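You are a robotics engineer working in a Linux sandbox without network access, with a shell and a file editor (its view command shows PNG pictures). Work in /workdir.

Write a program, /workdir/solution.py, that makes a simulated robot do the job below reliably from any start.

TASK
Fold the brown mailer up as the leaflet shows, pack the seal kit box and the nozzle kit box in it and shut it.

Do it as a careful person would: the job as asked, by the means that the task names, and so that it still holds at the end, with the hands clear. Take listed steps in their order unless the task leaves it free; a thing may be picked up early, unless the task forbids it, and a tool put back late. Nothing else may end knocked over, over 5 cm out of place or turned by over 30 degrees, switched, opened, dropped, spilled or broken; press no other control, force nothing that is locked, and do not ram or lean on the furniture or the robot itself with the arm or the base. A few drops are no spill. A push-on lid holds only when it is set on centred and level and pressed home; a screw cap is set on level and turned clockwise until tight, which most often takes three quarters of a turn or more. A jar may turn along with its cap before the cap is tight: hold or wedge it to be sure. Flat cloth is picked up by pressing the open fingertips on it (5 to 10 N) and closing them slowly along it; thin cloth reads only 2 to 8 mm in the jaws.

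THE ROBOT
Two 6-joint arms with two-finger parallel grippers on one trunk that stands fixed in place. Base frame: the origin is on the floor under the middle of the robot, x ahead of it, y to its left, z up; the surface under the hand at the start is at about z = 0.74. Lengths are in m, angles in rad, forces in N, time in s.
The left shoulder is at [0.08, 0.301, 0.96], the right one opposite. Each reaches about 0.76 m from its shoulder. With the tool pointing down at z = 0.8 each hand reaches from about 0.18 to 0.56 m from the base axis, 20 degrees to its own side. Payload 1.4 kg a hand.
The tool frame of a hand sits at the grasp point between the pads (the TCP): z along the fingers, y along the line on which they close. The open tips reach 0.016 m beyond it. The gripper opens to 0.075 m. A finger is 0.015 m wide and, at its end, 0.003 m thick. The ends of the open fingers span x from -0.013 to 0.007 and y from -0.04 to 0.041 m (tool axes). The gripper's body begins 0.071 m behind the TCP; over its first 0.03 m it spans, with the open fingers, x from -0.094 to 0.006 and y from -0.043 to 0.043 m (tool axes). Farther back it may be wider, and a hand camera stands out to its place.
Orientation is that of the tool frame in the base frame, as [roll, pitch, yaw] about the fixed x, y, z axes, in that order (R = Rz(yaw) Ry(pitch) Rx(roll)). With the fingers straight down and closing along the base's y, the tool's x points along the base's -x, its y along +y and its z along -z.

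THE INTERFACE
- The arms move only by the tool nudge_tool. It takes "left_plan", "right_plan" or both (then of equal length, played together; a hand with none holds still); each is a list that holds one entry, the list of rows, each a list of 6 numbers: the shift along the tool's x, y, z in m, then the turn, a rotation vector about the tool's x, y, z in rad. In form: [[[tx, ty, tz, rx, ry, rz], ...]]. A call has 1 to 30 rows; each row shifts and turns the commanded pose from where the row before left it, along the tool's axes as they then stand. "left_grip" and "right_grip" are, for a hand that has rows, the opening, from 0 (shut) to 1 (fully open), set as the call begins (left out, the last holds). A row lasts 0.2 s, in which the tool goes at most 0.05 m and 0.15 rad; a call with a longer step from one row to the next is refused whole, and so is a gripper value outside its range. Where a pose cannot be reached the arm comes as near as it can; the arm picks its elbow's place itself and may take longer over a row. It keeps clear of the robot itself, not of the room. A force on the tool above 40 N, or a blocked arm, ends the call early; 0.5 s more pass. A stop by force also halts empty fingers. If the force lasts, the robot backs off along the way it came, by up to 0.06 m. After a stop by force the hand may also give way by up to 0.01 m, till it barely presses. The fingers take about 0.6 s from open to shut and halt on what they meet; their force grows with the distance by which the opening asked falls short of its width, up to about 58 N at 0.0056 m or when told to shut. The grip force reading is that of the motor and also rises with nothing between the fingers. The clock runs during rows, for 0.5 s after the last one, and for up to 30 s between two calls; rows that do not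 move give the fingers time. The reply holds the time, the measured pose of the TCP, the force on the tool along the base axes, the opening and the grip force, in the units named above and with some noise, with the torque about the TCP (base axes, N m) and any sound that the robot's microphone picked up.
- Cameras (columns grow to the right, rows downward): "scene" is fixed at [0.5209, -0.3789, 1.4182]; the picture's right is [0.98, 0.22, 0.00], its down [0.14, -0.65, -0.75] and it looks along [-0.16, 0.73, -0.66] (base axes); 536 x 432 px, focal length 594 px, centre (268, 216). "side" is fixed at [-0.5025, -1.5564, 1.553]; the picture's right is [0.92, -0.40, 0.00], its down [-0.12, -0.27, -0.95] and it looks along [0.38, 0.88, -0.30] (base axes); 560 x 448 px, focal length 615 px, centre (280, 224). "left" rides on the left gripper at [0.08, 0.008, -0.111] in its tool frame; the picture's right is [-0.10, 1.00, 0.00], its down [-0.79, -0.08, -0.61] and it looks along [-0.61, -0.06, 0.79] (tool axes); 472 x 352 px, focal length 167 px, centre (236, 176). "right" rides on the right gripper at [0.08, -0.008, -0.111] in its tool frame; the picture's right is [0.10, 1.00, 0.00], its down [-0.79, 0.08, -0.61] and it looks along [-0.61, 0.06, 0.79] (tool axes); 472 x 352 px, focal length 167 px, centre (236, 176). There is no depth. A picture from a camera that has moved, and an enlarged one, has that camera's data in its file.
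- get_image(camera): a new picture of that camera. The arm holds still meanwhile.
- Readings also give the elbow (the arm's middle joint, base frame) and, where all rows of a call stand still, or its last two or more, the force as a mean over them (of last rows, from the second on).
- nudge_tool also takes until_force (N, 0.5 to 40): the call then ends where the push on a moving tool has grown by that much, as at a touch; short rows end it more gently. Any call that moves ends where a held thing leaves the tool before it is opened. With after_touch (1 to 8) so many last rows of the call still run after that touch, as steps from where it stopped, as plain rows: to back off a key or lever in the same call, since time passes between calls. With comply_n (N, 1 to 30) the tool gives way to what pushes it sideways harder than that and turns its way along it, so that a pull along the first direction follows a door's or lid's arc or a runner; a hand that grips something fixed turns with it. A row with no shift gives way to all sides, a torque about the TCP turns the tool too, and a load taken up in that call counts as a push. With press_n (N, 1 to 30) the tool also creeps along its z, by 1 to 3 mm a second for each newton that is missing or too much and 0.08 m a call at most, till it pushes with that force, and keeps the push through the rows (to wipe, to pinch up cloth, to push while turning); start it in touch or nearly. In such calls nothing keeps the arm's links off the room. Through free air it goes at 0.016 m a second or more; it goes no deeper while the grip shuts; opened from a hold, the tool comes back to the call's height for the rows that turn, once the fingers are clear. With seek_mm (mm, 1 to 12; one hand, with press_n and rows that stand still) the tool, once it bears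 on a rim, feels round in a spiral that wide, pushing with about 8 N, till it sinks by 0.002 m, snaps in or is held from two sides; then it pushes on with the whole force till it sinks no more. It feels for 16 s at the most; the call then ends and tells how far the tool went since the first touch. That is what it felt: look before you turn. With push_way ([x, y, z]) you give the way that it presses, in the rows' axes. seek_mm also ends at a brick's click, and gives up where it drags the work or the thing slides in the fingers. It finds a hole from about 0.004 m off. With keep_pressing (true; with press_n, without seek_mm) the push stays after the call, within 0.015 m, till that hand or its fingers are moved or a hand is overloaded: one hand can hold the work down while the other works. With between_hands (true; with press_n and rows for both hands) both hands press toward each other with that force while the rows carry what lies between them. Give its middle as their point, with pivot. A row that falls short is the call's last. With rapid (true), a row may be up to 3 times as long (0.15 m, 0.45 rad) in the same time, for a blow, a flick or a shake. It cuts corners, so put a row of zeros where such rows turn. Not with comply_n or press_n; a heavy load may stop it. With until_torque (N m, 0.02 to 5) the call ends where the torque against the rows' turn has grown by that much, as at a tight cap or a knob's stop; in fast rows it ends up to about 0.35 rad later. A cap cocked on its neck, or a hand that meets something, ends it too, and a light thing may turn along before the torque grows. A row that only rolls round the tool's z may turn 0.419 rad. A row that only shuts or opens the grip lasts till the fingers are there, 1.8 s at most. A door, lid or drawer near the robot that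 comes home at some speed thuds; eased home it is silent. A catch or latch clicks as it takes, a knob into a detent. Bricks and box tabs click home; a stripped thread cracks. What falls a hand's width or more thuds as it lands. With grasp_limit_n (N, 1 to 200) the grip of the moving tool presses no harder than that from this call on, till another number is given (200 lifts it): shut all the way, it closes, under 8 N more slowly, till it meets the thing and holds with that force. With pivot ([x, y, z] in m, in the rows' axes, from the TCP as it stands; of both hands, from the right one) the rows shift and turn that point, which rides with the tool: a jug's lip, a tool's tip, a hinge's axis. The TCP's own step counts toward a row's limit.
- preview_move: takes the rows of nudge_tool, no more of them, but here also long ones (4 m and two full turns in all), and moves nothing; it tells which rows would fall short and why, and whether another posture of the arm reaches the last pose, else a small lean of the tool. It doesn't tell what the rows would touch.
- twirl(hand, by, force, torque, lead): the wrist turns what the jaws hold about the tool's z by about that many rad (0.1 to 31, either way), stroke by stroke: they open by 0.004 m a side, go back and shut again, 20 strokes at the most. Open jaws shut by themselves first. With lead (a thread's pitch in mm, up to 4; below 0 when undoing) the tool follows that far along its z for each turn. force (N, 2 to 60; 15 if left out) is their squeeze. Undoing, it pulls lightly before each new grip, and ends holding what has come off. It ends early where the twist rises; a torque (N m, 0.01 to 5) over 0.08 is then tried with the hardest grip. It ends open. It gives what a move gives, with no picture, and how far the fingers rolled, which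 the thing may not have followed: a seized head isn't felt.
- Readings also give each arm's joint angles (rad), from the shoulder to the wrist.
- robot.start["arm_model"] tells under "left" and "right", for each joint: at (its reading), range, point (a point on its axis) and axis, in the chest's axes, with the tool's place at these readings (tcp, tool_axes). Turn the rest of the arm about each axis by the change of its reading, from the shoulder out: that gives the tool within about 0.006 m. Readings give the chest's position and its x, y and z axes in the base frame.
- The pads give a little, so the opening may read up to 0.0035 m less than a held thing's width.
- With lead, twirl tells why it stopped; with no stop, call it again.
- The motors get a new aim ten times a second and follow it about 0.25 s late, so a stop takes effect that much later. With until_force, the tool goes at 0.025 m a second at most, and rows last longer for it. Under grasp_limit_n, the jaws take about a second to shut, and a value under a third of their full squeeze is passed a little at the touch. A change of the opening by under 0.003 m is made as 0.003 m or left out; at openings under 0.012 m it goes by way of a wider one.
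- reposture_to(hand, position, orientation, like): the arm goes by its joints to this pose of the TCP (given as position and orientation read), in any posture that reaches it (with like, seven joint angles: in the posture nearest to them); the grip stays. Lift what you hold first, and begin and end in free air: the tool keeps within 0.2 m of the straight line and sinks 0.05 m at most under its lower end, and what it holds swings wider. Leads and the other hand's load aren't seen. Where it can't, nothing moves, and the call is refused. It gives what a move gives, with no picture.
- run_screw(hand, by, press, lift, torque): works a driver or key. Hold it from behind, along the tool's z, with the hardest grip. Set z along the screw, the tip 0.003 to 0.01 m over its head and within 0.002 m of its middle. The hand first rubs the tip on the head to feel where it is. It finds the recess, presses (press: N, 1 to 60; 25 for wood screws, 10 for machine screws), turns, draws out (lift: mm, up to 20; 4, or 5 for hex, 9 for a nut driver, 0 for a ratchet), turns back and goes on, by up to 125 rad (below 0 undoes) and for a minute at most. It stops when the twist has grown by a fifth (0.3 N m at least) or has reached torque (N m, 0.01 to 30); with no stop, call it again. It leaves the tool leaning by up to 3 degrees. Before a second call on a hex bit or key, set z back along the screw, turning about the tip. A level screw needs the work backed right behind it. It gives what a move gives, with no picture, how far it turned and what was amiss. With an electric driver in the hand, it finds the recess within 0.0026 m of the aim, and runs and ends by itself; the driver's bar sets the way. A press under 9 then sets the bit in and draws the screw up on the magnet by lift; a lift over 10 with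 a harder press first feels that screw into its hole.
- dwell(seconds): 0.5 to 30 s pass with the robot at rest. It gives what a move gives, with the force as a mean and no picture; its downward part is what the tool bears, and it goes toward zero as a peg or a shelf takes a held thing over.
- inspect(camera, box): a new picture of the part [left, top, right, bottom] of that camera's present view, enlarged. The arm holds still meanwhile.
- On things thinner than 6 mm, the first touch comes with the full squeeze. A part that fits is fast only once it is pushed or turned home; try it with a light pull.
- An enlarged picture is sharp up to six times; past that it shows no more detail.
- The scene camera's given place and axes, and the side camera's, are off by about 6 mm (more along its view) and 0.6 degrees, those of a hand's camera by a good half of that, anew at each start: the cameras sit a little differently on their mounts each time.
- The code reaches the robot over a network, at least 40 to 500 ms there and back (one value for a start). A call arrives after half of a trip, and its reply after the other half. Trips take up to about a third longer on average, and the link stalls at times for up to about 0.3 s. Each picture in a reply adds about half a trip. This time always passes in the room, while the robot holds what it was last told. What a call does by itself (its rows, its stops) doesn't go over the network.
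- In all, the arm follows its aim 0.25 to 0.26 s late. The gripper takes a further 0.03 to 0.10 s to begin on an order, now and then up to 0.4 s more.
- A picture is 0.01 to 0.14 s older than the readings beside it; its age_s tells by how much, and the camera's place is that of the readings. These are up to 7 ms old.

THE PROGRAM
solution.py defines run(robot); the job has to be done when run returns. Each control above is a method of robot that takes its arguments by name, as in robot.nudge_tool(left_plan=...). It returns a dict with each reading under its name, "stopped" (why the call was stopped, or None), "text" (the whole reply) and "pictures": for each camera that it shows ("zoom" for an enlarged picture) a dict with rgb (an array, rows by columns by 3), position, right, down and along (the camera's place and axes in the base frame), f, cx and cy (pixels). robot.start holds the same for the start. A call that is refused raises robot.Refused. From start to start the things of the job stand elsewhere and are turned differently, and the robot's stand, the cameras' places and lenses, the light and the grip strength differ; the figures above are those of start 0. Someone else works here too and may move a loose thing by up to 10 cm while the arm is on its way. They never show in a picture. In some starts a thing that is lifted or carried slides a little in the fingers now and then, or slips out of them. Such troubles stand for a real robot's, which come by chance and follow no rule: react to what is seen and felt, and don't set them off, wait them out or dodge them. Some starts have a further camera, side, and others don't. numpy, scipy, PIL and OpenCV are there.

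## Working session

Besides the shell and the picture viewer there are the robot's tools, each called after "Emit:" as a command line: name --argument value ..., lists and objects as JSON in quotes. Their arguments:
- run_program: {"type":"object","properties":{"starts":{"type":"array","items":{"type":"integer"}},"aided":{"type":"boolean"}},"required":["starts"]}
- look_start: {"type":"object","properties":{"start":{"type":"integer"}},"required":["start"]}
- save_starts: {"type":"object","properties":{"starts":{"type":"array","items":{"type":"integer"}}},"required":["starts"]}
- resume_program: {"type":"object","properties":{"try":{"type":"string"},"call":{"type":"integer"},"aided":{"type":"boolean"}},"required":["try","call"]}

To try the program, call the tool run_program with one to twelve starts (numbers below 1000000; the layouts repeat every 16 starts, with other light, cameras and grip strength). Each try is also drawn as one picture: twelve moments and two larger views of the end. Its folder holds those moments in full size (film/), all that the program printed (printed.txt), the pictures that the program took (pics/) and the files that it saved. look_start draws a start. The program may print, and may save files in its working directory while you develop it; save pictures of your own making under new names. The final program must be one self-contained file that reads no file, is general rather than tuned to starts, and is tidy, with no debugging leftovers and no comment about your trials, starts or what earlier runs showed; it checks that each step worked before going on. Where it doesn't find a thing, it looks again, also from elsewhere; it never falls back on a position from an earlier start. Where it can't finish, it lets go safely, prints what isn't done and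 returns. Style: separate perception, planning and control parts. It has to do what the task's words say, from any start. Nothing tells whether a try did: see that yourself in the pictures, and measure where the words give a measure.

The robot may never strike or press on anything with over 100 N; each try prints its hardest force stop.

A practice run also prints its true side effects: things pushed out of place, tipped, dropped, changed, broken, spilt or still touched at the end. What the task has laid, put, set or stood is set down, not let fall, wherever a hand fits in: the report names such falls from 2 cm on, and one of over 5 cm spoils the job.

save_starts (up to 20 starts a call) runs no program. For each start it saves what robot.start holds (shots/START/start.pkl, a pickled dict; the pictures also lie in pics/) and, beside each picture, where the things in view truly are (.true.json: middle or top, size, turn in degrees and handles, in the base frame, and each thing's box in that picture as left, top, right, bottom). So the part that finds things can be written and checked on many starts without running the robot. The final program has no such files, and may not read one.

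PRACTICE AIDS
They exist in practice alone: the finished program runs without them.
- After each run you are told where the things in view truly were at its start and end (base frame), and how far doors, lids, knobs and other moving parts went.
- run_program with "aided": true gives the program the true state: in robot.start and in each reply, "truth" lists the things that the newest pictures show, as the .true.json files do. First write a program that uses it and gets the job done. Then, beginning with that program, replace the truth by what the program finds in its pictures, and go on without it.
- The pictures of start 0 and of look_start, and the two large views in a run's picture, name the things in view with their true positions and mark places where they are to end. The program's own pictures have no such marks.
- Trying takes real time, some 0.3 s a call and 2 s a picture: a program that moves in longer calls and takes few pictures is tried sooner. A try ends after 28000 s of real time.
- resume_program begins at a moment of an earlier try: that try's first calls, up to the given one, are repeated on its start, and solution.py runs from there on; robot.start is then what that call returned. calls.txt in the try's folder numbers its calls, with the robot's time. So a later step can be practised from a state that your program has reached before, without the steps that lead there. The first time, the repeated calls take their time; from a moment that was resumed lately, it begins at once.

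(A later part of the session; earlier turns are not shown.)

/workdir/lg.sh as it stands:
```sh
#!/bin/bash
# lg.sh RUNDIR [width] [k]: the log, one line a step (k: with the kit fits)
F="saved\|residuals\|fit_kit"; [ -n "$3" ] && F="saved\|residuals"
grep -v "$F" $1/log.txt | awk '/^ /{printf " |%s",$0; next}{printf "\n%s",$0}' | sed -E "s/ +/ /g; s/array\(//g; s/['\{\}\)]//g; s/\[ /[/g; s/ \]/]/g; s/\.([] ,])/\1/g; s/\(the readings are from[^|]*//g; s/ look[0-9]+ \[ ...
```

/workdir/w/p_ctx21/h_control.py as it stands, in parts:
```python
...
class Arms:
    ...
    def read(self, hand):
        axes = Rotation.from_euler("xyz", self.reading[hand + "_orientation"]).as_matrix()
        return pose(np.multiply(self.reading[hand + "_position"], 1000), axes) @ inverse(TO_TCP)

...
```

```bash
cd /workdir; grep -n "def watched" -A14 dev/harness.py; python3 - <<'E'
exec(open('/workdir/w/lib2.py').read())
for run in('105_start115','105_start118'):
  out=[]
  for f in sorted(glob.glob(f'runs/{run}/look*.pkl'),key=lambda f:int(f.split('look')[1][:-4]))[-25:]:
    d=pickle.load(open(f,'rb')); out.append(f.split('/')[-1][4:-4]+':'+','.join(k[:3] for k in d if k!='views'))
  print(run,*out)
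E
```

```text
132:def watched(self,views,guesses,fit):
133-    if Dev.dry: return
134-    out=''
135-    if Dev.aided:
136-        t=true_scene(self.scene); hand='left' if views[1].name=='right' else 'right'; a=self.arms; Dev.truth=[]
137-        T=inverse(t.mailer)@a.tool(hand); P=panel_poses(t.angles); tips=sorted([apply(T,(0,s*a.opening(hand)/2,0)) for s in (1,-1)],key=lambda p:p[1])
138-        out=f"true {t.angles['lid']:.0f},{t.angles['tuck']:.0f} r{apply(inverse(P['tuck']),tips[0])[1]-TUCK_Y:.0f} r2{apply(inverse(P['lid']),tips[1])[1:]-(TUCK_Y,0)}"
139-    if Dev.aided: dump(views,guesses=[(self.scene.mailer,g) for g in guesses],loose=['lid','tuck'],truth=(t.mailer,t.angles))
140-    if Dev.film:
141-        im=cv2.resize(views[1].picture['rgb'],(400,320),interpolation=cv2.INTER_AREA); cv2.putText(im,f"{Dev.n} {guesses[0]['lid']:.0f},{guesses[0]['tuck']:.0f}",(4,18),0,.6,(255,255,0),2)
142-        cv2.imwrite(f's{Dev.k:03d}.png',im[...,::-1]); Dev.k+=1
143-    log(f"   seen {fit.angles['lid']:.0f},{fit.angles['tuck']:.0f} ag={fit.agreement:.2f}/{fit.count}/{fit.doubts.max():.1f} dy={xyw(inverse(self.scene.mailer)@fit.mailer)[1]:.0f}",out)
144-Hands.watched=watched; Dev.film=False
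105_start115 62:kit,pla,fou 63:gue,loo,ste 64:kit,pla,fou 65:kit,pla,fou 66:gue,loo,ste 67:kit,pla,fou 68:gue,loo,ste 69:gue,loo,ste 70:gue,loo,ste 71:gue,loo,ste 72:gue,loo,ste 73:gue,loo,ste 74:gue,loo,ste 75:gue,loo,ste 76:gue,loo,tru 77:gue,loo,tru 78:gue,loo,tru 79:gue,loo,tru 80:gue,loo,tru 81:gue,loo,tru 82:gue,loo,ste 83:gue,loo,ste 84:gue,loo,ste 85:gue,loo,ste 86:gue,loo,ste
105_start118 66:gue,loo,ste 67:gue,loo,ste 68:gue,loo,ste 69:gue,loo,tru 70:gue,loo,tru 71:gue,loo,ste 72:gue,loo,tru 73:gue,loo,tru 74:gue,loo,ste 75:gue,loo,tru 76:gue,loo,tru 77:gue,loo,tru 78:gue,loo,tru 79:gue,loo,tru 80:gue,loo,tru 81:gue,loo,ste 82:gue,loo,ste 83:gue,loo,ste 84:gue,loo,tru 85:gue,loo,tru 86:gue,loo,tru 87:gue,loo,tru 88:gue,loo,tru 89:gue,loo,tru 90:gue,loo,ste
```

```bash
cd /workdir && cp -r p w/p_ctx22 && wc -l p/*.py && ./lg.sh runs/105_start114 220 | tail -60
```

```text
   176 p/a_base.py
   130 p/b_arm.py
    93 p/c_mailer.py
    64 p/d_calib.py
   472 p/e_see.py
   487 p/f_plan.py
   829 p/g_strokes.py
   231 p/h_control.py
   366 p/i_hands.py
   297 p/j_job.py
  3145 total

blank [312.5 197.5 -177] 0.72 [scene, left, right] | ! 37 stopped in row 12 (right hand: the arm was blocked (hand on the robots body; the commanded pose is now the measured one
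survey took 182.28 sim 163.5
moved [0 -0.5 0.1]
frame [1.6 6.2 2.1]
seal kit box error [-1.4 0.7] 0.37
nozzle kit box error [-0 0.4] -0.13 | places 2 2 tried 1 rough 1.41 best 1.88 raising the front flap
MOVE [311.5 209 -173.7] [311.5 209 -173.7]
STEP raising the front flap left 0.4 spot=-40.0 flip=-1.0 pitch=15.0 lean=51.0 | [78] rest 0 w0 68.0 w 46.4 L err[1.9 4.3 -8] w46.4 
TROUBLE the front flap did not come up | [81] trouble L err[1.4 1.1 -0.5] w74.5 dM=[0.9 1.8 0.3] front=11 | @88 ag=0.94/714 dM=[0.4 1.9 0.1] front=11 
STEP raising the front flap left 1.2 spot=40.0 flip=-1.0 pitch=-10.0 lean=51.0 | ! 98 stopped in row 5 (left hand: the force on the tool passed its limit at 40 N 
TROUBLE a move ended early: stopped in row 5 (left hand: the force on the tool passed its limit at 40 N | [99] trouble L err[0 0 0] w63.7 dM=[-0.3 0.5 0.1] | settled left 6.23 1.76 | @107 ag=0.94/715 dM=[-0.1 1.8 0.1] | 
MOVE [311.5 205.4 -173.5] [311.5 205.4 -173.5]
STEP raising the front flap left 1.6 spot=-40.0 flip=-1.0 pitch=15.0 lean=51.0 | [118] rest 11 w0 64.1 w 58.3 L err[1.9 -3.8 -3.3] w58.3 | [123] rest 30 w0 61.6 w 47.9 L err[1.8 -3.6 -2] w47.9 | [128] rest 43 w0 45.0 w 2
MOVE [310.6 202.7 -173.6] [320 160 -50]
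STEP moving the mailer left 0.1 x=-28.0 flip=1.0 pitch=0.0 | [150] part L err[0.2 2.7 1.5] w2.5 | [151] part L err[-4.4 3 1.7] w2.5 | [152] eased L err[0.1 1.1 1.5] w2.9 | @161 ag=0.99/891 dM=[1.2 2 0.2] front=71 
STEP moving the mailer left 1.3 x=-28.0 flip=-1.0 pitch=0.0 | [175] part L err[-2.4 3.6 2.9] w2.5 | [176] part L err[-4.3 1.5 2.6] w2.5 | [177] eased L err[-0.7 1.1 2.6] w2.9 | @186 ag=0.98/839 dM=[-1.2 1.9 0.1] 
STEP raising the tuck flap left 0.1 spot=-35.0 flip=-1.0 pitch=0.0 lean=51.0 | [198] rest 0 w0 67.3 w 41.8 L err[1.6 -5.8 -10.7] w41.8 
TROUBLE the tuck flap did not come up | [201] trouble L err[1.4 -0 1.1] w74.5 dM=[0.3 -2.1 0.3] tuck=7 | @208 ag=0.98/831 dM=[0.6 -2.4 0.2] tuck=7 
STEP raising the tuck flap left 0.6 spot=0.0 flip=-1.0 pitch=15.0 lean=51.0 | [219] rest 7 w0 68.0 w 43.2 L err[-1.4 -4.3 -9.6] w43.2 
TROUBLE the tuck flap did not come up | [222] trouble L err[2.7 -1.8 2.7] w74.9 dM=[-1.2 -13.9 0.6] tuck=11 | @230 ag=0.97/810 dM=[-0.7 -13.9 0.4] tuck=12 | places 262 170 tried 3 rough 5.96 best 7.01 raising the back wa
MOVE [308.1 151.6 -49.3] [320 120 -40]
STEP moving the mailer left 0.1 x=28.0 flip=-1.0 pitch=0.0 | [242] part L err[0.2 1.9 3.4] w2.5 | [243] part L err[0.5 2.1 3.2] w2.5 | [244] eased L err[1.1 1.1 2.9] w2.9 | @254 ag=0.96/802 dM=[-1.7 2.2 0.4] 
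STEP raising the tuck flap left 0.6 spot=-35.0 flip=-1.0 pitch=-5.0 lean=51.0 | [267] rest 12 w0 67.0 w 51.5 L err[-0.7 1.4 -4.8] w51.5 | [272] rest 34 w0 53.6 w 43.6 L err[4 0.7 -2] w43.6 | [278] rest 51 w0 45.4 w 2.2 L
STEP raising the back wall left 1.1 x=0.0 flip=-1.0 pitch=-15.0 lean=0.0 | [305] farthest L err[2.2 -0.5 5.2] w2.2 R err[4 -2.7 -7.1] w0.0 | @319 ag=0.98/762 dM=[-0.2 0.6 0.2] back=82 lid=4 tuck=1 lbe=-2 rbe=-2 
STEP creasing the front wall right 0.8 spot=[60 -104] follow=0.0 | [335] held L err[-2.1 2.9 -2.9] w0.0 R err[-3.1 -13 -30.5] w0.0 | @345 ag=0.97/761 dM=[-0 -0.4 -0.1] front=69 
STEP creasing the front wall right 0.8 spot=[60 -104] follow=0.0 | [360] held L err[-3 2.4 -2.9] w0.0 R err[-1.7 -16.3 -30.1] w0.0 | @370 ag=0.98/771 dM=[0.3 -0.3 -0.1] | places 1568 1329 tried 3 rough 3.29 best 3.72 cre
MOVE [315.3 110.8 -38.7] [400 100 -40]
STEP moving the mailer right 0.2 x=50.0 flip=-1.0 pitch=0.0 | [382] part R err[-2.3 0.4 1.3] w2.5 | [383] part R err[-2 -0.2 1.9] w2.5 | [384] eased R err[-1.3 -0.8 -0] w2.9 | @393 ag=0.94/970 dM=[-3.3 1.4 0.3] front=72 
STEP creasing the front wall right 0.2 spot=[60 -104] follow=0.0 | [408] held L err[-7.4 -1.1 -2.8] w0.0 R err[-4 -19 -32.1] w0.0 | @418 ag=0.92/959 dM=[0.2 -0.4 -0.1] front=74 
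STEP creasing the front wall right 0.2 spot=[60 -104] follow=0.0 | [432] held L err[-6.8 -2.1 -2.6] w0.0 R err[-2.3 -12.6 -31.4] w0.0 | @442 ag=0.94/980 dM=[0.1 -0.1 0] front=69 
STEP creasing the front wall right 0.3 spot=[60 -104] follow=0.0 | [456] held L err[-6 -0.9 -2.6] w0.0 R err[-3.5 -23 -31.8] w0.0 | @466 ag=0.94/977 dM=[0.1 -0.1 -0] | places 1510 1272 tried 1 rough 2.64 best 1.76 creasi
MOVE [398.3 102.4 -39.8] [398.3 102.4 -39.8]
STEP creasing the front wall right 0.3 spot=[60 -104] follow=0.0 | [480] held L err[-7.8 -0.9 -2.8] w0.0 R err[0.8 -17.1 -31.8] w0.0 | @490 ag=0.94/992 dM=[0.5 -1.2 -0.3] 
STEP creasing the front wall right 0.3 spot=[60 -104] follow=0.0 | [504] held L err[-7.1 -1.4 -2.5] w0.0 R err[5.5 -16.1 -31.1] w0.0 | @514 ag=0.92/979 dM=[0.1 -1 -0.1] 
STEP creasing the front wall right 0.3 spot=[60 -104] follow=0.0 | [528] held L err[-8.8 -1.6 -2.6] w0.0 R err[-1.8 -19.9 -30.2] w0.0 | @538 ag=0.92/958 dM=[-0.2 -1.2 -0.3] | places 1504 1279 tried 1 rough 2.64 best 1.89
MOVE [396.4 99.5 -40.5] [396.4 99.5 -40.5]
STEP creasing the front wall right 0.3 spot=[60 -104] follow=0.0 | [552] held L err[-8.2 -0.2 -2.4] w0.0 R err[-3.1 -19.2 -30.3] w0.0 | @562 ag=0.92/962 dM=[0 -1.2 -0.3] 
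STEP creasing the front wall right 0.3 spot=[60 -104] follow=0.0 | [576] held L err[-10.3 -1.4 -2.5] w0.0 R err[1.8 -21 -31.9] w0.0 | @586 ag=0.93/961 dM=[0.9 -0.2 0.1] 
ABORT creasing the front wall did not work
took 1606.9
```

```bash
cd /workdir && cat p/j_job.py
```

```text
# ======================================================================================
# The job
# ======================================================================================

def stages(kits):
    """The steps in their order, in groups that can be made without moving the mailer."""
    seal, nozzle = kits
    ears = [Ear(name + " ear") for name in ("left back", "right back", "right front", "left front")]
    return [[Roll("front", WALL_HEIGHT, (-60, -40, 40, 60))],
            [Roll("tuck", TUCK_END - TUCK_Y, (-35, 0, 35)), Hoist(), Crease("front"), Crease("back")],
            ears + [Rock("left"), Rock("right"), Stand(), Wrap("left"), Seat("left"), Wrap("right"), Seat("right")],
            [Drag(seal)], [Pack(seal, 0)], [Drag(nozzle)], [Pack(nozzle, seal.size[2])],
            [Wing("left wing"), Wing("right wing")], [Tuck(), Shut()]]


class Job:
    def __init__(self, robot):
        self.arms = Arms(robot)
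        self.eyes, self.kits = Eyes(self.arms), kit_boxes()
        self.scene = Scene(None, dict.fromkeys(CREASES, 0.0), None)
        self.hands = Hands(self.arms, self.eyes, self.scene)
        self.placed, self.lies_flat = None, True        # where the mailer was put for the work in hand, and whether it lies well
        self.to_do = [step.name for stage in stages(self.kits) for step in stage]

    def sight(self, hand):
        """Looks at the flat blank to learn where a hand truly is. Gives the view, if it served."""
        model = self.arms.models[hand]
        view = self.eyes.view(hand, self.scene.points(), (15, 4) if len(model.sightings) < 3 else (8, 1.5))
        if not locate_camera(view, self.scene.mailer):
            log('  sight', hand, 'failed', locate_camera.fit.count, locate_camera.fit.agreement)  #D
            return []
        self.arms.calibrate(hand, model.sightings + [(self.arms.joints(hand), view.camera)])
        return [view]

    def find_blank(self):
        """Finds the flat blank from where the cameras are, and makes a first, wary map of the table."""
        arms, eyes, scene = self.arms, self.eyes, self.scene
        views = {name: eyes.view(name, None, (15, 4) if name in HANDS else (10, 1.5)) for name in ("scene",) + HANDS}
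        blank, score = find_blank([views["scene"]])
        if score < .6:
            blank, score = find_blank(views.values())
        located = [name for name, view in views.items() if locate_camera(view, blank)]
        eyes.scene_camera = views["scene"].camera
        for hand in HANDS:
            arms.calibrate(hand, [(arms.joints(hand), views[hand].camera)] if hand in located else [])
        rough = Ground.around(*bare_table(views.values(), blank, [], Ground.CELL))
        under_arms = np.any([Ground.within(np.vstack(arms.points(hand)), 40) for hand in HANDS], 0)
        scene.mailer, scene.bare = blank, Ground(np.clip(rough.heights, 35, np.where(under_arms, 110, 300)), rough.table)
        log('blank', xyw(blank), score, located)  #D
        return bool(located)

    def calibrate(self):
        """Looks at the blank from all round with each hand. Gives the views if they agree with each other."""
        arms, eyes, scene, views = self.arms, self.eyes, self.scene, []
        for hand in HANDS:
            self.hands.park(OTHER[hand])
            for number, tool in enumerate(survey_poses(hand, arms.models[hand].mount, self.hands.router(hand), scene.mailer, 7)):
                try:
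                    arms.travel(hand, tool, FULL_OPENING, scene)
                except Trouble:
                    continue
                views += self.sight(hand) + ([eyes.view(hand)] if number % 3 == 2 else [])
        self.hands.park_both()
        close, last = eyes.view("scene", scene.points(), (10, 1.5)), self.sight("left") + self.sight("right")
        log('residuals', *[model.misfits for model in arms.models.values()], len(last))  #D
        steady = all(len(model.misfits) > 5 and np.median(model.misfits) < 2.5 for model in arms.models.values())
        if not (steady and last and locate_camera(close, scene.mailer)):
            return None
        eyes.scene_camera = close.camera
        return views + self.views()

    def survey(self):
        """Finds the flat blank, calibrates the cameras and the arms on it, finds the kit boxes and maps the table."""
        arms, eyes, scene = self.arms, self.eyes, self.scene
        for _ in range(4):
            views = self.find_blank() and self.calibrate()
            if views:
                break
            self.hands.park_both()
        else:
            raise Trouble("the flat mailer is not in sight")
        change = frame_error(arms.models)
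        eyes.scene_camera, scene.mailer = change @ eyes.scene_camera, change @ scene.mailer
        for view in views:
            view.camera = change @ view.camera
        for hand, model in arms.models.items():
            arms.calibrate(hand, [(q, change @ camera) for q, camera in model.sightings])
        for hand in HANDS:
            scene.bare = Ground.around(*bare_table(views, scene.mailer, [], Ground.CELL))
            with suppress(Trouble):
                views += self.views_round(hand, on_table(300, scene.mailer[1, 3] - MIRROR[hand] * 400, 180), 4)
        self.hands.park_both()
        for kit in self.kits:
            self.find_kit(kit, views)
        dump(views, blank=scene.mailer, kits=[kit.place for kit in self.kits])  #D
        scene.bare, scene.kits = Ground.around(*bare_table(views, scene.mailer, self.kits, Ground.CELL)), list(self.kits)

    def views(self, points=None):
        return [self.eyes.view(name, points) for name in ("scene",) + HANDS]

    def close_views(self, kit, place):
        points = apply(place, kit.corners * 1.4)
        return [self.eyes.view(name, points) for name in self.eyes.facing(points)]

    def spot(self, kit, place, views=None):
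        """Looks closely for a kit box near this pose. Tells whether it is there."""
        views = views or self.close_views(kit, place)
        found = fit_kit(kit, views, place)
        dump(views, kit=kit.name, place=place, found=found)  #D
        kit.place = kit.place if found is None else found
        return found is not None

    def views_round(self, hand, place, count):
        """Pictures of the table round a place, from one pose of a hand after another."""
        self.hands.park(OTHER[hand])
        for tool in survey_poses(hand, self.arms.models[hand].mount, self.hands.router(hand), place, count):
            self.arms.travel(hand, tool, FULL_OPENING, self.scene)
            yield self.eyes.view(hand)

    def find_kit(self, kit, views):
        """Finds a kit box on the table, in these pictures or else from elsewhere."""
        def found(views):
            return any(self.spot(kit, place) for place in kit_candidates(kit, views))

        if found(views):
            return
        place = self.scene.mailer if kit.place is None else kit.place
        for hand in sorted(HANDS, key=lambda hand: np.linalg.norm(SHOULDER[hand] - place_of(place))):
            with suppress(Trouble):
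                if any(found([view, self.eyes.view("scene")]) for view in self.views_round(hand, place, 3)):
                    return
        raise Trouble(f"the {kit.name} is not in sight")

    def find_mailer(self, guesses, loose, slope):
        """Finds how the mailer lies and how far its creases are bent, near these guesses or else farther off and from elsewhere.

        A mailer that shows only roughly from everywhere is taken to have come to rest on something.
        """
        scene, fits = self.scene, []
        for attempt, slope in enumerate((slope, slope, 48, 27, 40)):
            self.hands.park_both(slope)
            views = self.views(np.vstack([apply(mailer, card_points(angles)) for mailer, angles in guesses[:2]]))
            fit, shapes = fit_mailer(views, guesses, loose), [angles for _, angles in guesses]
            report(self, views, guesses, loose, fit)  #D
            self.lies_flat = fit.agreement > (.78 if attempt else .88) and fit.count > 120
            if self.lies_flat:
                break
            fits.append(fit)
            if fit.agreement < .6:
                views = self.views()
                fit = max((fit_mailer(views, [(place, angles) for angles in shapes], loose) for place in search_mailer(views, shapes[0], scene.mailer)),
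                          key=lambda fit: fit.agreement)
            scene.mailer, guesses = fit.mailer, [(fit.mailer, angles) for angles in shapes + [fit.angles]]
            loose = [name for name in CREASES if name in loose or attempt and name in unlocked(fit.angles)]
        else:
            fit = max(fits, key=lambda fit: round(fit.agreement, 1) * (fit.count > 120))
            log('   ASKEW', fit.agreement)  #D
            if fit.agreement < .6 or fit.count <= 120:
                raise Trouble("the mailer is not in sight")
        scene.mailer, scene.angles = fit.mailer, fit.angles | dict.fromkeys(locked(fit.angles), 90.0)

    def look(self, step, before):
        """Finds what has come of a step that was begun with the mailer at `before`."""
        scene, states = self.scene, [step.angles, *step.options[0].states, {**step.angles, **step.outcome()}]
        if isinstance(step, (Wrap, Seat)) and self.arms.clicks:
            heard = dict.fromkeys((step.side + " top", step.side + " inner"), 90.0)
            scene.angles, *states = (state | heard for state in (scene.angles, *states))
        guesses = [(scene.mailer, scene.angles)] + [(before @ state.get("place", np.eye(4)), state) for state in states]
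        self.find_mailer(guesses, [name for name in CREASES if np.ptp([state[name] for state in states]) > 10], step.SLOPE)
        if isinstance(step, (Drag, Pack)) and not self.spot(step.kit, step.kit.place):
            self.find_kit(step.kit, self.views())
        if isinstance(step, Pack) and step.kit.lies_in(scene.mailer):
            scene.kits.remove(step.kit)
        views = [self.eyes.view("scene")] if scene.kits else []
        for kit in scene.kits:
            if kit_gone(kit, views) and not self.spot(kit, kit.place):
                self.find_kit(kit, self.views())
                log('   kit moved', kit.name, xyw(kit.place))  #D

    def check(self, hand, kit=None):
        """With a hand poised, makes sure that the mailer, or else this kit box, is where it was when the step was planned."""
        scene = self.scene
        if kit:
            planned, views = kit.place, self.close_views(kit, kit.place)
            seen = self.spot(kit, planned, views)
            if max(np.divide(apart(planned, kit.place), (20, 15))) > 1 or not seen and kit_gone(kit, views):
                raise Trouble(f"the {kit.name} has been moved")
            return
        views = [self.eyes.view(name, scene.points()) for name in ("scene", OTHER[hand])]
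        fit = CardFit(views, scene.mailer, scene.angles, (20, 5)).refine((8, 5, 4, 3))
        if fit.agreement < .85 or carry_length(fit.mailer, scene.mailer) > 3: log('   check', fit.agreement, fit.count, xyw(inverse(scene.mailer) @ fit.mailer))  #D
        if carry_length(fit.mailer, scene.mailer) > 7 if fit.agreement > .6 else mailer_gone(scene.mailer, scene.angles, views):
            dump(views, guesses=[(scene.mailer, scene.angles)], loose=[])  #D
            raise Trouble("the mailer has been moved")

    def attempt(self, step, choice):
        """Makes a step and looks at what came of it. Tells whether it went as planned."""
        log('STEP', step.name, choice.hand, f'{choice.cost:.1f}', *[f'{k}={np.round(v, 1)}' for k, v in choice.notes.items() if np.ndim(v) < 2])  #D
        before = self.scene.mailer
        try:
            self.hands.make(step, choice, self.check)
            made = True
        except Trouble as trouble:
            print(f"{step.name}: {trouble}")
            log('TROUBLE', trouble); self.hands.note('trouble')  #D
            self.hands.let_go()
            made = False
        self.scene.failures += [(hand, before @ strokes.tools[0, 0])
                                for hand, strokes in ((choice.hand, choice.stroke), (OTHER[choice.hand], choice.hold)) if strokes and not made]
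        self.look(step, before)
        return made

    def move_mailer(self, goal):
        """Slides the mailer to a place, with a new grip as often as it takes."""
        scene = self.scene
        if goal is not scene.mailer: log('MOVE', xyw(scene.mailer), xyw(goal))  #D
        for _ in range(8):
            way = find_slide(scene, goal) if carry_length(scene.mailer, goal) > 14 else None
            if way is None:
                return
            kinds = ([Lead] if has_handle(scene) else []) + ([] if locked(scene.angles) else [Shove])
            leads = (kind(inverse(scene.mailer) @ way[:count], angles=dict(scene.angles)) for kind in kinds for count in (15, 12, 9, 6, 4))
            lead, choice = next(((lead, choice) for lead in leads if (choice := lead.choose(scene)) and choice.cost < 4), (None, None))
            if not lead:
                raise Trouble("no arm can move the mailer")
            self.attempt(lead, choice)

    def make_room(self, steps, stay):
        """Moves the mailer to where as many as possible of these steps can be made."""
        steps = in_turn(steps, dict(self.scene.angles))
        for count, tightest in sorted({(len(steps), 1), ((len(steps) + 1) // 2, 1), (1, 1)}, reverse=True) + [(1, 1.25), (1, 1.5)]:
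            place = find_place(steps[:count], self.scene, stay, tightest)
            if place is not None:
                return self.move_mailer(place)
        raise Trouble("there is no room for it")

    def prepare(self, steps, review):
        """The first of these steps, planned for the mailer as it is, and the way to make it.

        The mailer's place is reviewed if asked, if the step cannot be made there, or if the mailer has strayed from it.
        """
        def plan():
            step = replace(steps[0], angles=dict(self.scene.angles))
            return step, step.choose(self.scene) if self.lies_flat else None

        step, choice = plan()
        if choice and not review and carry_length(self.placed, self.scene.mailer) < 25:
            return step, choice
        try:
            self.make_room(steps, stay=bool(choice))
        except Trouble as trouble:
            print(f"{steps[0].name}: {trouble}")
            log('TROUBLE', trouble)  #D
            self.find_mailer([(self.scene.mailer, self.scene.angles)], unlocked(self.scene.angles), Step.SLOPE)
        self.placed, self.lies_flat = self.scene.mailer, True
        return plan()

    def see_to(self, steps):
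        """Makes the first of these steps, as often as it takes till it is seen to be done."""
        scene, step = self.scene, steps[0]
        made, scene.failures, self.arms.effort = step.SHOWS, [], 1.0
        for attempt in itertools.count():
            if made and step.done(scene):
                return
            if attempt == step.ATTEMPTS:
                raise Trouble(f"{step.name} did not work")
            earlier = next((earlier for earlier in step.needs() if not earlier.done(scene)), None)
            if earlier:
                self.see_to([earlier])
                self.placed = None
                continue
            step, choice = self.prepare(steps, review=self.placed is None or attempt % 3 == 2)
            if choice:
                made = self.attempt(step, choice) or step.SHOWS

    def work(self, stage):
        self.placed = None
        for number, step in enumerate(stage):
            self.see_to(stage[number:])
            self.to_do.pop(0)
            self.passed(step)  #D


def run(robot):
    job = Job(robot)
    try:
        job.survey()
        for stage in stages(job.kits):
            job.work(stage)
        print("The mailer is folded, packed and shut.")
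    except Exception as trouble:
        print(f"Stopped: {trouble}. Not done: {', '.join(job.to_do)}.")
        with suppress(Exception):
            job.hands.let_go()
            job.hands.park_both()
```

```bash
cd /workdir && sed -n 1,420p p/g_strokes.py
```

```text
# ======================================================================================
# Planning: holding and moving the mailer
# ======================================================================================

UPRIGHT = 95        # a wall is stood up a little past the vertical


@lru_cache
def attitudes(most_lean=60):
    """Hand orientations all round, leaning up to so far from straight down, with their leans."""
    rows = [(lean, toward, roll) for lean in np.arange(0, most_lean + 1, 10.0)
            for toward in np.linspace(0, 360, max(1, round(28 * sin(lean))), endpoint=False) for roll in range(0, 360, 15)]
    lean, toward, roll = np.array(rows).T
    return turn(heading(toward + 90), lean) @ turn(Z, roll) @ TOOL_DOWN, lean


def pins(spots, states, most_lean=40):
    """Ways to press on something with the shut fingertips. Each spot is a point, with a cost for pressing there."""
    axes, lean = (values[::2] for values in attitudes(most_lean))
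    spot, which = (values.astype(int) for values in grid(range(len(spots)), range(len(axes))))
    spots, axes = vec(*spots)[spot], axes[which]
    corner = -np.clip(axes[:, 2, :3] * 8, -1, 1) * (TIP_HALF_WIDTH, TIP_THICKNESS, 0)
    tools = pose(spots[:, :3], axes) @ pose(-corner)
    return Strokes(np.repeat(tools[:, None], len(states), 1), 0, states, spots[:, 3] + (lean[which] / 45) ** 2,
                   touched=("floor",) + tuple(f"{side} {name}" for side in SIDES for name in ("outer", "top", "inner")), notes={"at": corner})


def edge_grasps(notes, y, outward):
    """Hand poses that take a panel of the flat blank by its faces, over an edge that runs along x."""
    across = np.multiply.outer(notes["flip"], X)
    inward = np.broadcast_to(-outward * Y, across.shape)
    axes = np.stack([across, np.cross(inward, across), inward], -1)
    return pose(np.multiply.outer(notes["x"], X) + (0, y, BOARD / 2), axes) @ turn(Y, notes["pitch"])


def side_panels(side):
    return tuple(f"{side} {name}" for name in ("outer", "top", "inner", "front ear", "back ear"))


def wall_pinches(states):
    """Ways to hold the mailer still by its front wall, or else by a side wall that is locked.

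    The front wall must not lean inward, or the side walls would catch on it.
    """
    def pinches(wall, places, cost, held):
        notes = dict(zip(("x", "flip", "pitch"), grid(places, (1, -1), range(-45, 46, 15))))
        tools = wall @ panel_poses({"front": 90})["front"] @ edge_grasps(notes, 24 - LID_Y, -1)
        return mostly_clear_of_card(Strokes(np.repeat(tools[:, None], len(states), 1), 28, states, cost + (notes["pitch"] / 45) ** 2, held=held))

    strokes = pinches(PANELS["front"].fold(-2.5), (-58, -45, -28, 28, 45, 58), 0, ("front",))
    for side in (side for side in SIDES if side + " outer" in locked(states[0])):
        strokes += pinches(turn(Z, 90 * SIDES[side]) @ pose((HALF_DEPTH - 84.5) * Y), SIDES[side] * vec(-25, -10, 5), 1.5, side_panels(side))
        strokes.held += side_panels(side)
    return strokes


@dataclass
class Lead(Step):
    """One hand takes the mailer by its raised front wall and leads it through places, given in its present frame."""
    places: np.ndarray
    name = "moving the mailer"

    def states(self):
        return [{**self.angles, "place": place} for place in self.places]

    @property
    def last_bend(self):
        """How the front wall is stood at the end. Until its ears are folded it leans outward, or they would jam on the sides."""
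        return 90 if "front" in locked(self.angles) else UPRIGHT if self.angles["left front ear"] > 45 else 71

    def strokes(self):
        notes = dict(zip(("x", "flip", "pitch"), grid((-50, -28, 28, 50), (1, -1), (-30, -15, 0, 15, 30))))
        states = [{**state, "front": np.clip(state["front"], 80, 90)} for state in self.states()]
        states = [self.angles] * 2 + states + [{**states[-1], "front": self.last_bend}] * 2
        tools = np.stack([panel_poses(state)["front"] @ edge_grasps(notes, 24 - LID_Y, -1) for state in states], 1)
        tools[:, [0, -1]] = tools[:, [0, -1]] @ pose(-40 * Z)
        return Strokes(tools, 26, states, (notes["pitch"] / 35) ** 2 + (notes["x"] / 100) ** 2, held=("front",), notes=notes)

    def outcome(self):
        return {"front": np.clip(self.last_bend, 78, 87)}


class Shove(Lead):
    """While no wall stands, the fingertips press on the floor panel and slide the blank along without turning it."""

    def strokes(self):
        states = self.states()
        states = states[:1] + states + states[-1:]
        strokes = pins([(x, 35, BOARD, abs(x) / 100) for x in (0, -50, 50)], states)
        strokes.tools = np.array([state["place"] for state in states]) @ strokes.tools
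        strokes.tools[:, [0, -1]] = pose(20 * Z) @ strokes.tools[:, [0, -1]]
        return strokes

    def outcome(self):
        return {}


@dataclass
class Rock(Lead):
    """The mailer is tipped onto one side, which bends that side's crease against the table, so a finger fits under it."""
    side: str
    places: np.ndarray = field(init=False)
    TILTS = np.array([0, 1, 2, 3, 4, 3, 2, 1, 0]) * 13.5

    def __post_init__(self):
        edge = vec(SIDES[self.side] * OUTER_X, 0, 0)
        self.name = f"raising the {self.side} side wall"
        self.places = pose(edge + np.outer(np.minimum(self.TILTS / 5, 3), Z)) @ turn(Y, SIDES[self.side] * self.TILTS) @ pose(-edge)

    def needs(self):
        return [Ear(f"{self.side} {end} ear", 55) for end in ("back", "front")]

    def states(self):
        return [{**state, self.side + " outer": max(tilt, state[self.side + " outer"])} for state, tilt in zip(super().states(), self.TILTS)]

    def outcome(self):
        return {"front": 87, self.side + " outer": 15}

    def done(self, scene):
        return scene.angles[self.side + " outer"] > 8


# ======================================================================================
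# Planning: the strokes that fold the card
# ======================================================================================

def sprung_back(bend):
    """The angle at which a crease comes to rest after being held at this one."""
    return .65 * max(bend - 12, 0)


@dataclass
class Roll(Step):
    """One hand raises a flap: a finger pins the card behind the crease while the other carries the edge round.

    The hand leans over and back several times, and takes the edge higher up on its finger each time.
    """
    flap: str
    length: float           # from the crease to the edge that is pushed
    spots: tuple            # places along the crease
    END, PRESS, ATTEMPTS = 140, 22, 21

    @property
    def name(self):
        return f"raising the {self.flap} flap"

    @property
    def rest(self):
        return max(self.angles[self.flap], 0)

    def raised(self, angle):
        return replace(self, angles={**self.angles, self.flap: angle})

    @property
    def behind(self):
        """How far behind the crease the card is pinned."""
        return min(FULL_OPENING - 4.5 - self.length * cos(max(self.rest - 12, 0)), 20)

    def carried(self, lean):
        """The angle to which the flap is carried if its edge does not slide on the finger."""
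        return min(self.END, lean + np.degrees(np.arcsin(min(1, sin(self.rest) + self.behind / self.length * sin(lean)))))

    def opening(self, lean, angle):
        return max(self.behind * cos(lean) + self.length * cos(angle - lean), BOARD)

    def tool(self, notes, lean, opening, height=0.0):
        """The hand's pose, and the point of it that pins the card."""
        panel = PANELS[self.flap]
        spot, flip, pitch = (np.asarray(notes[name]) for name in ("spot", "flip", "pitch"))
        across = np.multiply.outer(flip, panel.axis)
        upright = pose(axes=np.stack([across, np.cross(-Z, across), np.broadcast_to(-Z, across.shape)], -1))
        pin = np.stack([TIP_HALF_WIDTH * np.sign(pitch), -np.sign(upright[..., :3, 1] @ panel.out) * opening / 2, 0 * flip], -1)
        on_card = panel.pivot - self.behind * panel.out + np.multiply.outer(spot, np.abs(panel.axis)) + (BOARD / 2 + height) * Z
        return pose(on_card) @ turn(panel.axis, lean) @ upright @ turn(Y, -pitch) @ pose(-pin), pin

    def leaning(self, lean):
        notes = dict(zip(("spot", "flip", "pitch", "lean"), grid(self.spots, (1, -1), np.arange(-40, 46, 5), [lean])))
        rest, end = sprung_back(self.END), lean + 88
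        last = self.raised(rest / 2)
        stations = [(self, 0, FULL_OPENING, 30, self.rest), (self, -3, FULL_OPENING, 0, self.rest),
                    (self, lean, self.opening(lean, lean), 0, lean), (last, 0, FULL_OPENING, 0, last.rest),
                    (last, lean, last.opening(lean, end), 0, end), (last, lean / 2, FULL_OPENING, 5, rest)]
        return Strokes(np.stack([station[0].tool(notes, *station[1:4])[0] for station in stations], 1),
                       [station[2] for station in stations], [self.raised(station[4]).angles for station in stations],
                       (notes["pitch"] / 35) ** 2 + (52 - lean) / 7, held=(PANELS[self.flap].parent, self.flap), notes=notes, press=self.PRESS)

    @cached_property
    def options(self):
        return clear_of_card(self.leaning(51)) + clear_of_card(self.leaning(45)) + clear_of_card(self.leaning(39)), None

    def outcome(self):
        return {self.flap: sprung_back(self.END)}

    def done(self, scene):
        return max(scene.angles[self.flap], scene.angles["back"] if self.flap == "tuck" else 0) > 58


@dataclass
class Hoist(Step):
    """One hand takes the raised tuck flap, draws the lid and the back wall up by it and bows the wall over."""
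    name = "raising the back wall"
    DEPTH = 30
    FARTHEST = 8            # the station at which the crease is left to set

    def stations(self, lean):
        """Angles of back wall, lid and tuck flap, and the force across the lid."""
        way = [(self.angles["back"], 0, lean, 0), (15, 6, lean, 1), (35, 7, lean, 1.2), (55, 7, lean, 1.3), (75, 7, lean / 2, 1.4),
               (95, 6, 0, 1.6), (114, 5, 5, 1.8), (130, 5, 15, 1.9), (146, 5, 28, 2), (115, 2, 12, .8), (88, 0, 0, 0)]
        return [(back, lid, 90 + lean - back - lid, force) for back, lid, lean, force in way]

    def state(self, station):
        return {**self.angles, **dict(zip(("back", "lid", "tuck"), station))}

    def tool(self, notes, station):
        return panel_poses(self.state(station))["tuck"] @ edge_grasps(notes, TUCK_END - self.DEPTH, 1)

    @staticmethod
    def force(station):
        return apply(turn(X, station[0] + station[1]), (0, .5, station[3]))

    def leaning(self, lean):
        notes = dict(zip(("x", "flip", "pitch"), grid((-30, 0, 30), (1, -1), (-30, -15, 0, 15, 30))))
        notes["lean"] = np.full(len(notes["x"]), float(lean))
        stations = self.stations(lean)
        stations = stations[:1] + stations + stations[-1:]
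        tools = np.stack([self.tool(notes, station) for station in stations], 1)
        tools[:, [0, -1]] = tools[:, [0, -1]] @ pose(-(self.DEPTH + 10) * Z)
        return Strokes(tools, [56, 56] + [BOARD] * (len(stations) - 3) + [30], [self.state(station) for station in stations],
                       (notes["pitch"] / 30) ** 2 + (notes["x"] / 40) ** 2 + (lean / 30) ** 2, held=("tuck",), notes=notes)

    def strokes(self):
        return self.leaning(0) + self.leaning(12) + self.leaning(-10)

    def holds(self, states):
        return pins([(s * x, y, BOARD, (x - 130) / 20 - y / 100) for s in (1, -1) for x in (130, 138) for y in (-32, -18)], states[6:10])

    def outcome(self):
        return {"back": 82, "lid": 0, "tuck": 0}

    def done(self, scene):
        return scene.angles["back"] > 58


def crease_moment(flap, angle, rest):
    """What it takes to hold a crease at this angle, in N mm."""
    panel = PANELS[flap]
    length = np.ptp(panel.outline[np.abs((panel.outline - panel.hinge) @ panel.outward) < 2] @ panel.axis[:2])
    return .022 * length * max(0, angle - max(rest, sprung_back(angle)))


def shank(pad, back):
    """Points along the edges of the lower part of the fingers; pad and back scale a finger's thickness along y."""
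    return np.vstack([along_edges([(x0, y * TIP_THICKNESS, 0), (x1, y * 7.5, -31), (x2, y * 16, -63)], 3.5, False)
                      for x0, x1, x2 in ((6.3, 6.3, 6.3), (-6, -31, -63)) for y in (pad, back)])


def from_behind(flap, place, axes, spot, points, gap=0.0):
    """Poses with these axes at which the points just touch the outer face of a panel, their origin behind `spot`."""
    axes = pose(axes=inverse(place) @ axes)
    points = points @ axes[..., :3, :3].swapaxes(-1, -2)
    depth = np.where(PANELS[flap].covers(points[..., :2] + spot[..., None, :]), points[..., 2], 0).max(-1)
    return place @ pose(np.concatenate([spot, -(depth + gap)[..., None]], -1), axes)


@dataclass
class Sweep(Step):
    """The shut fingers push a flap round its crease from behind while the other hand holds the card down.

    Each kind of flap has its `spots`, the points of the flat blank at which the fingertips may push.
    """
    flap: str
    END, BEYOND, PRESS = 140, 10, 0         # the bend that is planned for, how far past it the hand aims, the last push

    @property
    def name(self):
        return f"folding the {self.flap}"

    @property
    def side(self):
        return SIDES[self.flap.split()[0]]

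    def state(self, angle):
        return {**self.angles, self.flap: angle}

    def axes(self, notes, angle):
        crease = panel_poses(self.angles)[self.flap][:3, :3] @ PANELS[self.flap].axis
        return turn(crease, notes["follow"] * (angle - self.angles[self.flap])) @ notes["axes"]

    def tool(self, notes, angle, gap=0.0):
        return from_behind(self.flap, panel_poses(self.state(angle))[self.flap], self.axes(notes, angle), notes["spot"], shank(1, -1), gap)

    def normal(self, angle):
        return panel_poses(self.state(angle))[self.flap][:3, 2]

    def force(self, notes, angle):
        panel = PANELS[self.flap]
        lever = (notes["spot"] - panel.hinge) @ panel.outward
        return crease_moment(self.flap, angle, self.angles[self.flap]) / lever * self.normal(angle)

    def strokes(self):
        (axes, _), spots = attitudes(), vec(*self.spots())
        which, spot, follow = grid(range(len(axes)), range(len(spots)), (0, .2, .4, .6))
        notes = {"axes": axes[which.astype(int)], "spot": spots[spot.astype(int)], "follow": follow}
        stations = [(self.angles[self.flap], 8)] + [(angle, 0) for angle in np.linspace(self.angles[self.flap], self.END, 5)]
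        tips_lead = np.all([self.axes(notes, angle)[:, :3, 2] @ self.normal(angle) > sin(np.interp(angle, (0, 110), (-25, 12)))
                            for angle, _ in stations], 0)
        notes = {name: values[tips_lead] for name, values in notes.items()}
        tools = np.stack([self.tool(notes, *station) for station in stations], 1)
        return Strokes(tools, 0, [self.state(angle) for angle, _ in stations],
                       (1 + tools[:, :, 2, 2]).mean(1) + .2 * spot[tips_lead] + .5 * notes["follow"], held=(self.flap,), notes=notes)

    def outcome(self):
        return {self.flap: 88}

    def done(self, scene):
        return scene.angles[self.flap] > 76


class Crease(Sweep):
    """The front or back wall is pressed far over, so that it will stay upright."""
    END, BEYOND, PRESS, SHOWS = 148, 0, 18, False

    @property
    def name(self):
        return f"creasing the {self.flap} wall"

    def spots(self):
        return [(x, 104 * PANELS[self.flap].outward[1]) for x in (60, -60, 25, -25)]

    def holds(self, states):
        return pins([(x, y, BOARD, 0) for x in (-140, -130, 130, 140) for y in (-32, -18, 0, 18, 32)], states[1::2])


@dataclass
class Ear(Sweep):
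    enough: float = 76
    PINNED = 14

    def spots(self):
        return [(122 * self.side, y * PANELS[PANELS[self.flap].parent].outward[1]) for y in (63, 70)]

    def holds(self, states):
        return pins([(-self.side * x, y, BOARD, x / 200) for x in (35, 55, 70) for y in (-20, -5, 10)], states[1::2])

    def done(self, scene):
        return scene.angles[self.flap] > self.enough


class Wing(Sweep):
    BEYOND, PINNED = 11, 8

    def spots(self):
        return [(119 * self.side, 156), (122 * self.side, 166)]

    def holds(self, states):
        return wall_pinches(states[1::2])

    def done(self, scene):
        return scene.angles[self.flap] > 82


@dataclass
class Stand(Step):
    """One hand stands the back wall upright by one of its ears."""
    name = "standing the back wall upright"
    SHOWS = False

    def by_ear(self, side):
        notes = dict(zip(("x", "flip", "pitch"), grid(SIDES[side] * vec(112, 119), (1, -1), range(-60, 61, 5))))
        states = [self.angles] * 2 + [{**self.angles, "back": angle} for angle in ((self.angles["back"] + UPRIGHT) / 2, UPRIGHT, UPRIGHT)]
        tools = np.stack([panel_poses(state)[side + " back ear"] @ edge_grasps(notes, 91, 1) for state in states], 1)
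        tools[:, [0, -1]] = tools[:, [0, -1]] @ pose(-32 * Z)
        return Strokes(tools, (24, 24, BOARD, BOARD, 24), states, (1 + tools[:, :, 2, 2]).mean(1),
                       held=tuple(name for name in PANELS if "ear" in name), notes=notes)

    def strokes(self):
        return self.by_ear("left") + self.by_ear("right")

    def outcome(self):
        return {"back": 87}

    def done(self, scene):
        return scene.angles["back"] > 83


@dataclass
class Wrap(Step):
    """One finger scoops a side up and rolls its inner wall over; the other backs the outer wall for the pinch."""
    side: str
    HELD_UNTIL, PINNED = -1, 8
    HIGHER = 6              # how much higher up the wall is pinched the second time, so that the fingertips can go down with it

    @property
    def name(self):
        return f"rolling in the {self.side} side wall"

    @property
    def fold(self):
        return max(self.angles[self.side + " top"] + self.angles[self.side + " inner"], 0)

    @property
    def sprung(self):
        """Whether the side has been rolled before. The open hand then takes it between both fingers."""
        return self.fold > 60

    def needs(self):
        return Rock(self.side).needs() + [Rock(self.side)]

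    def stations(self):
        """Angle of the outer wall, fold of the inner wall against it, the hand's lean, and its opening unless that follows."""
        rise = [(outer, self.fold, lean, 0) for outer, lean in np.linspace((self.angles[self.side + " outer"], 55), (92, 45), 6)]
        over = [station for station in ((92, 15, 45, 25), (91, 35, 45, 55), (90, 55, 45, 75)) if station[1] > self.fold]
        down = [(90, fold, lean, None) for fold, lean in ((74, 45), (90, 40), (105, 34), (120, 27), (135, 18), (150, 8),
                                                          (160, 5), (167, 3), (174, 1), (180, 0))]
        return down if self.sprung else rise + over + down

    def state(self, station):
        top = np.interp(station[1], (0, 110, 160, 180), (0, 98, 98, 90))
        return {**self.angles, self.side + " outer": station[0], self.side + " top": top, self.side + " inner": station[1] - top}
```

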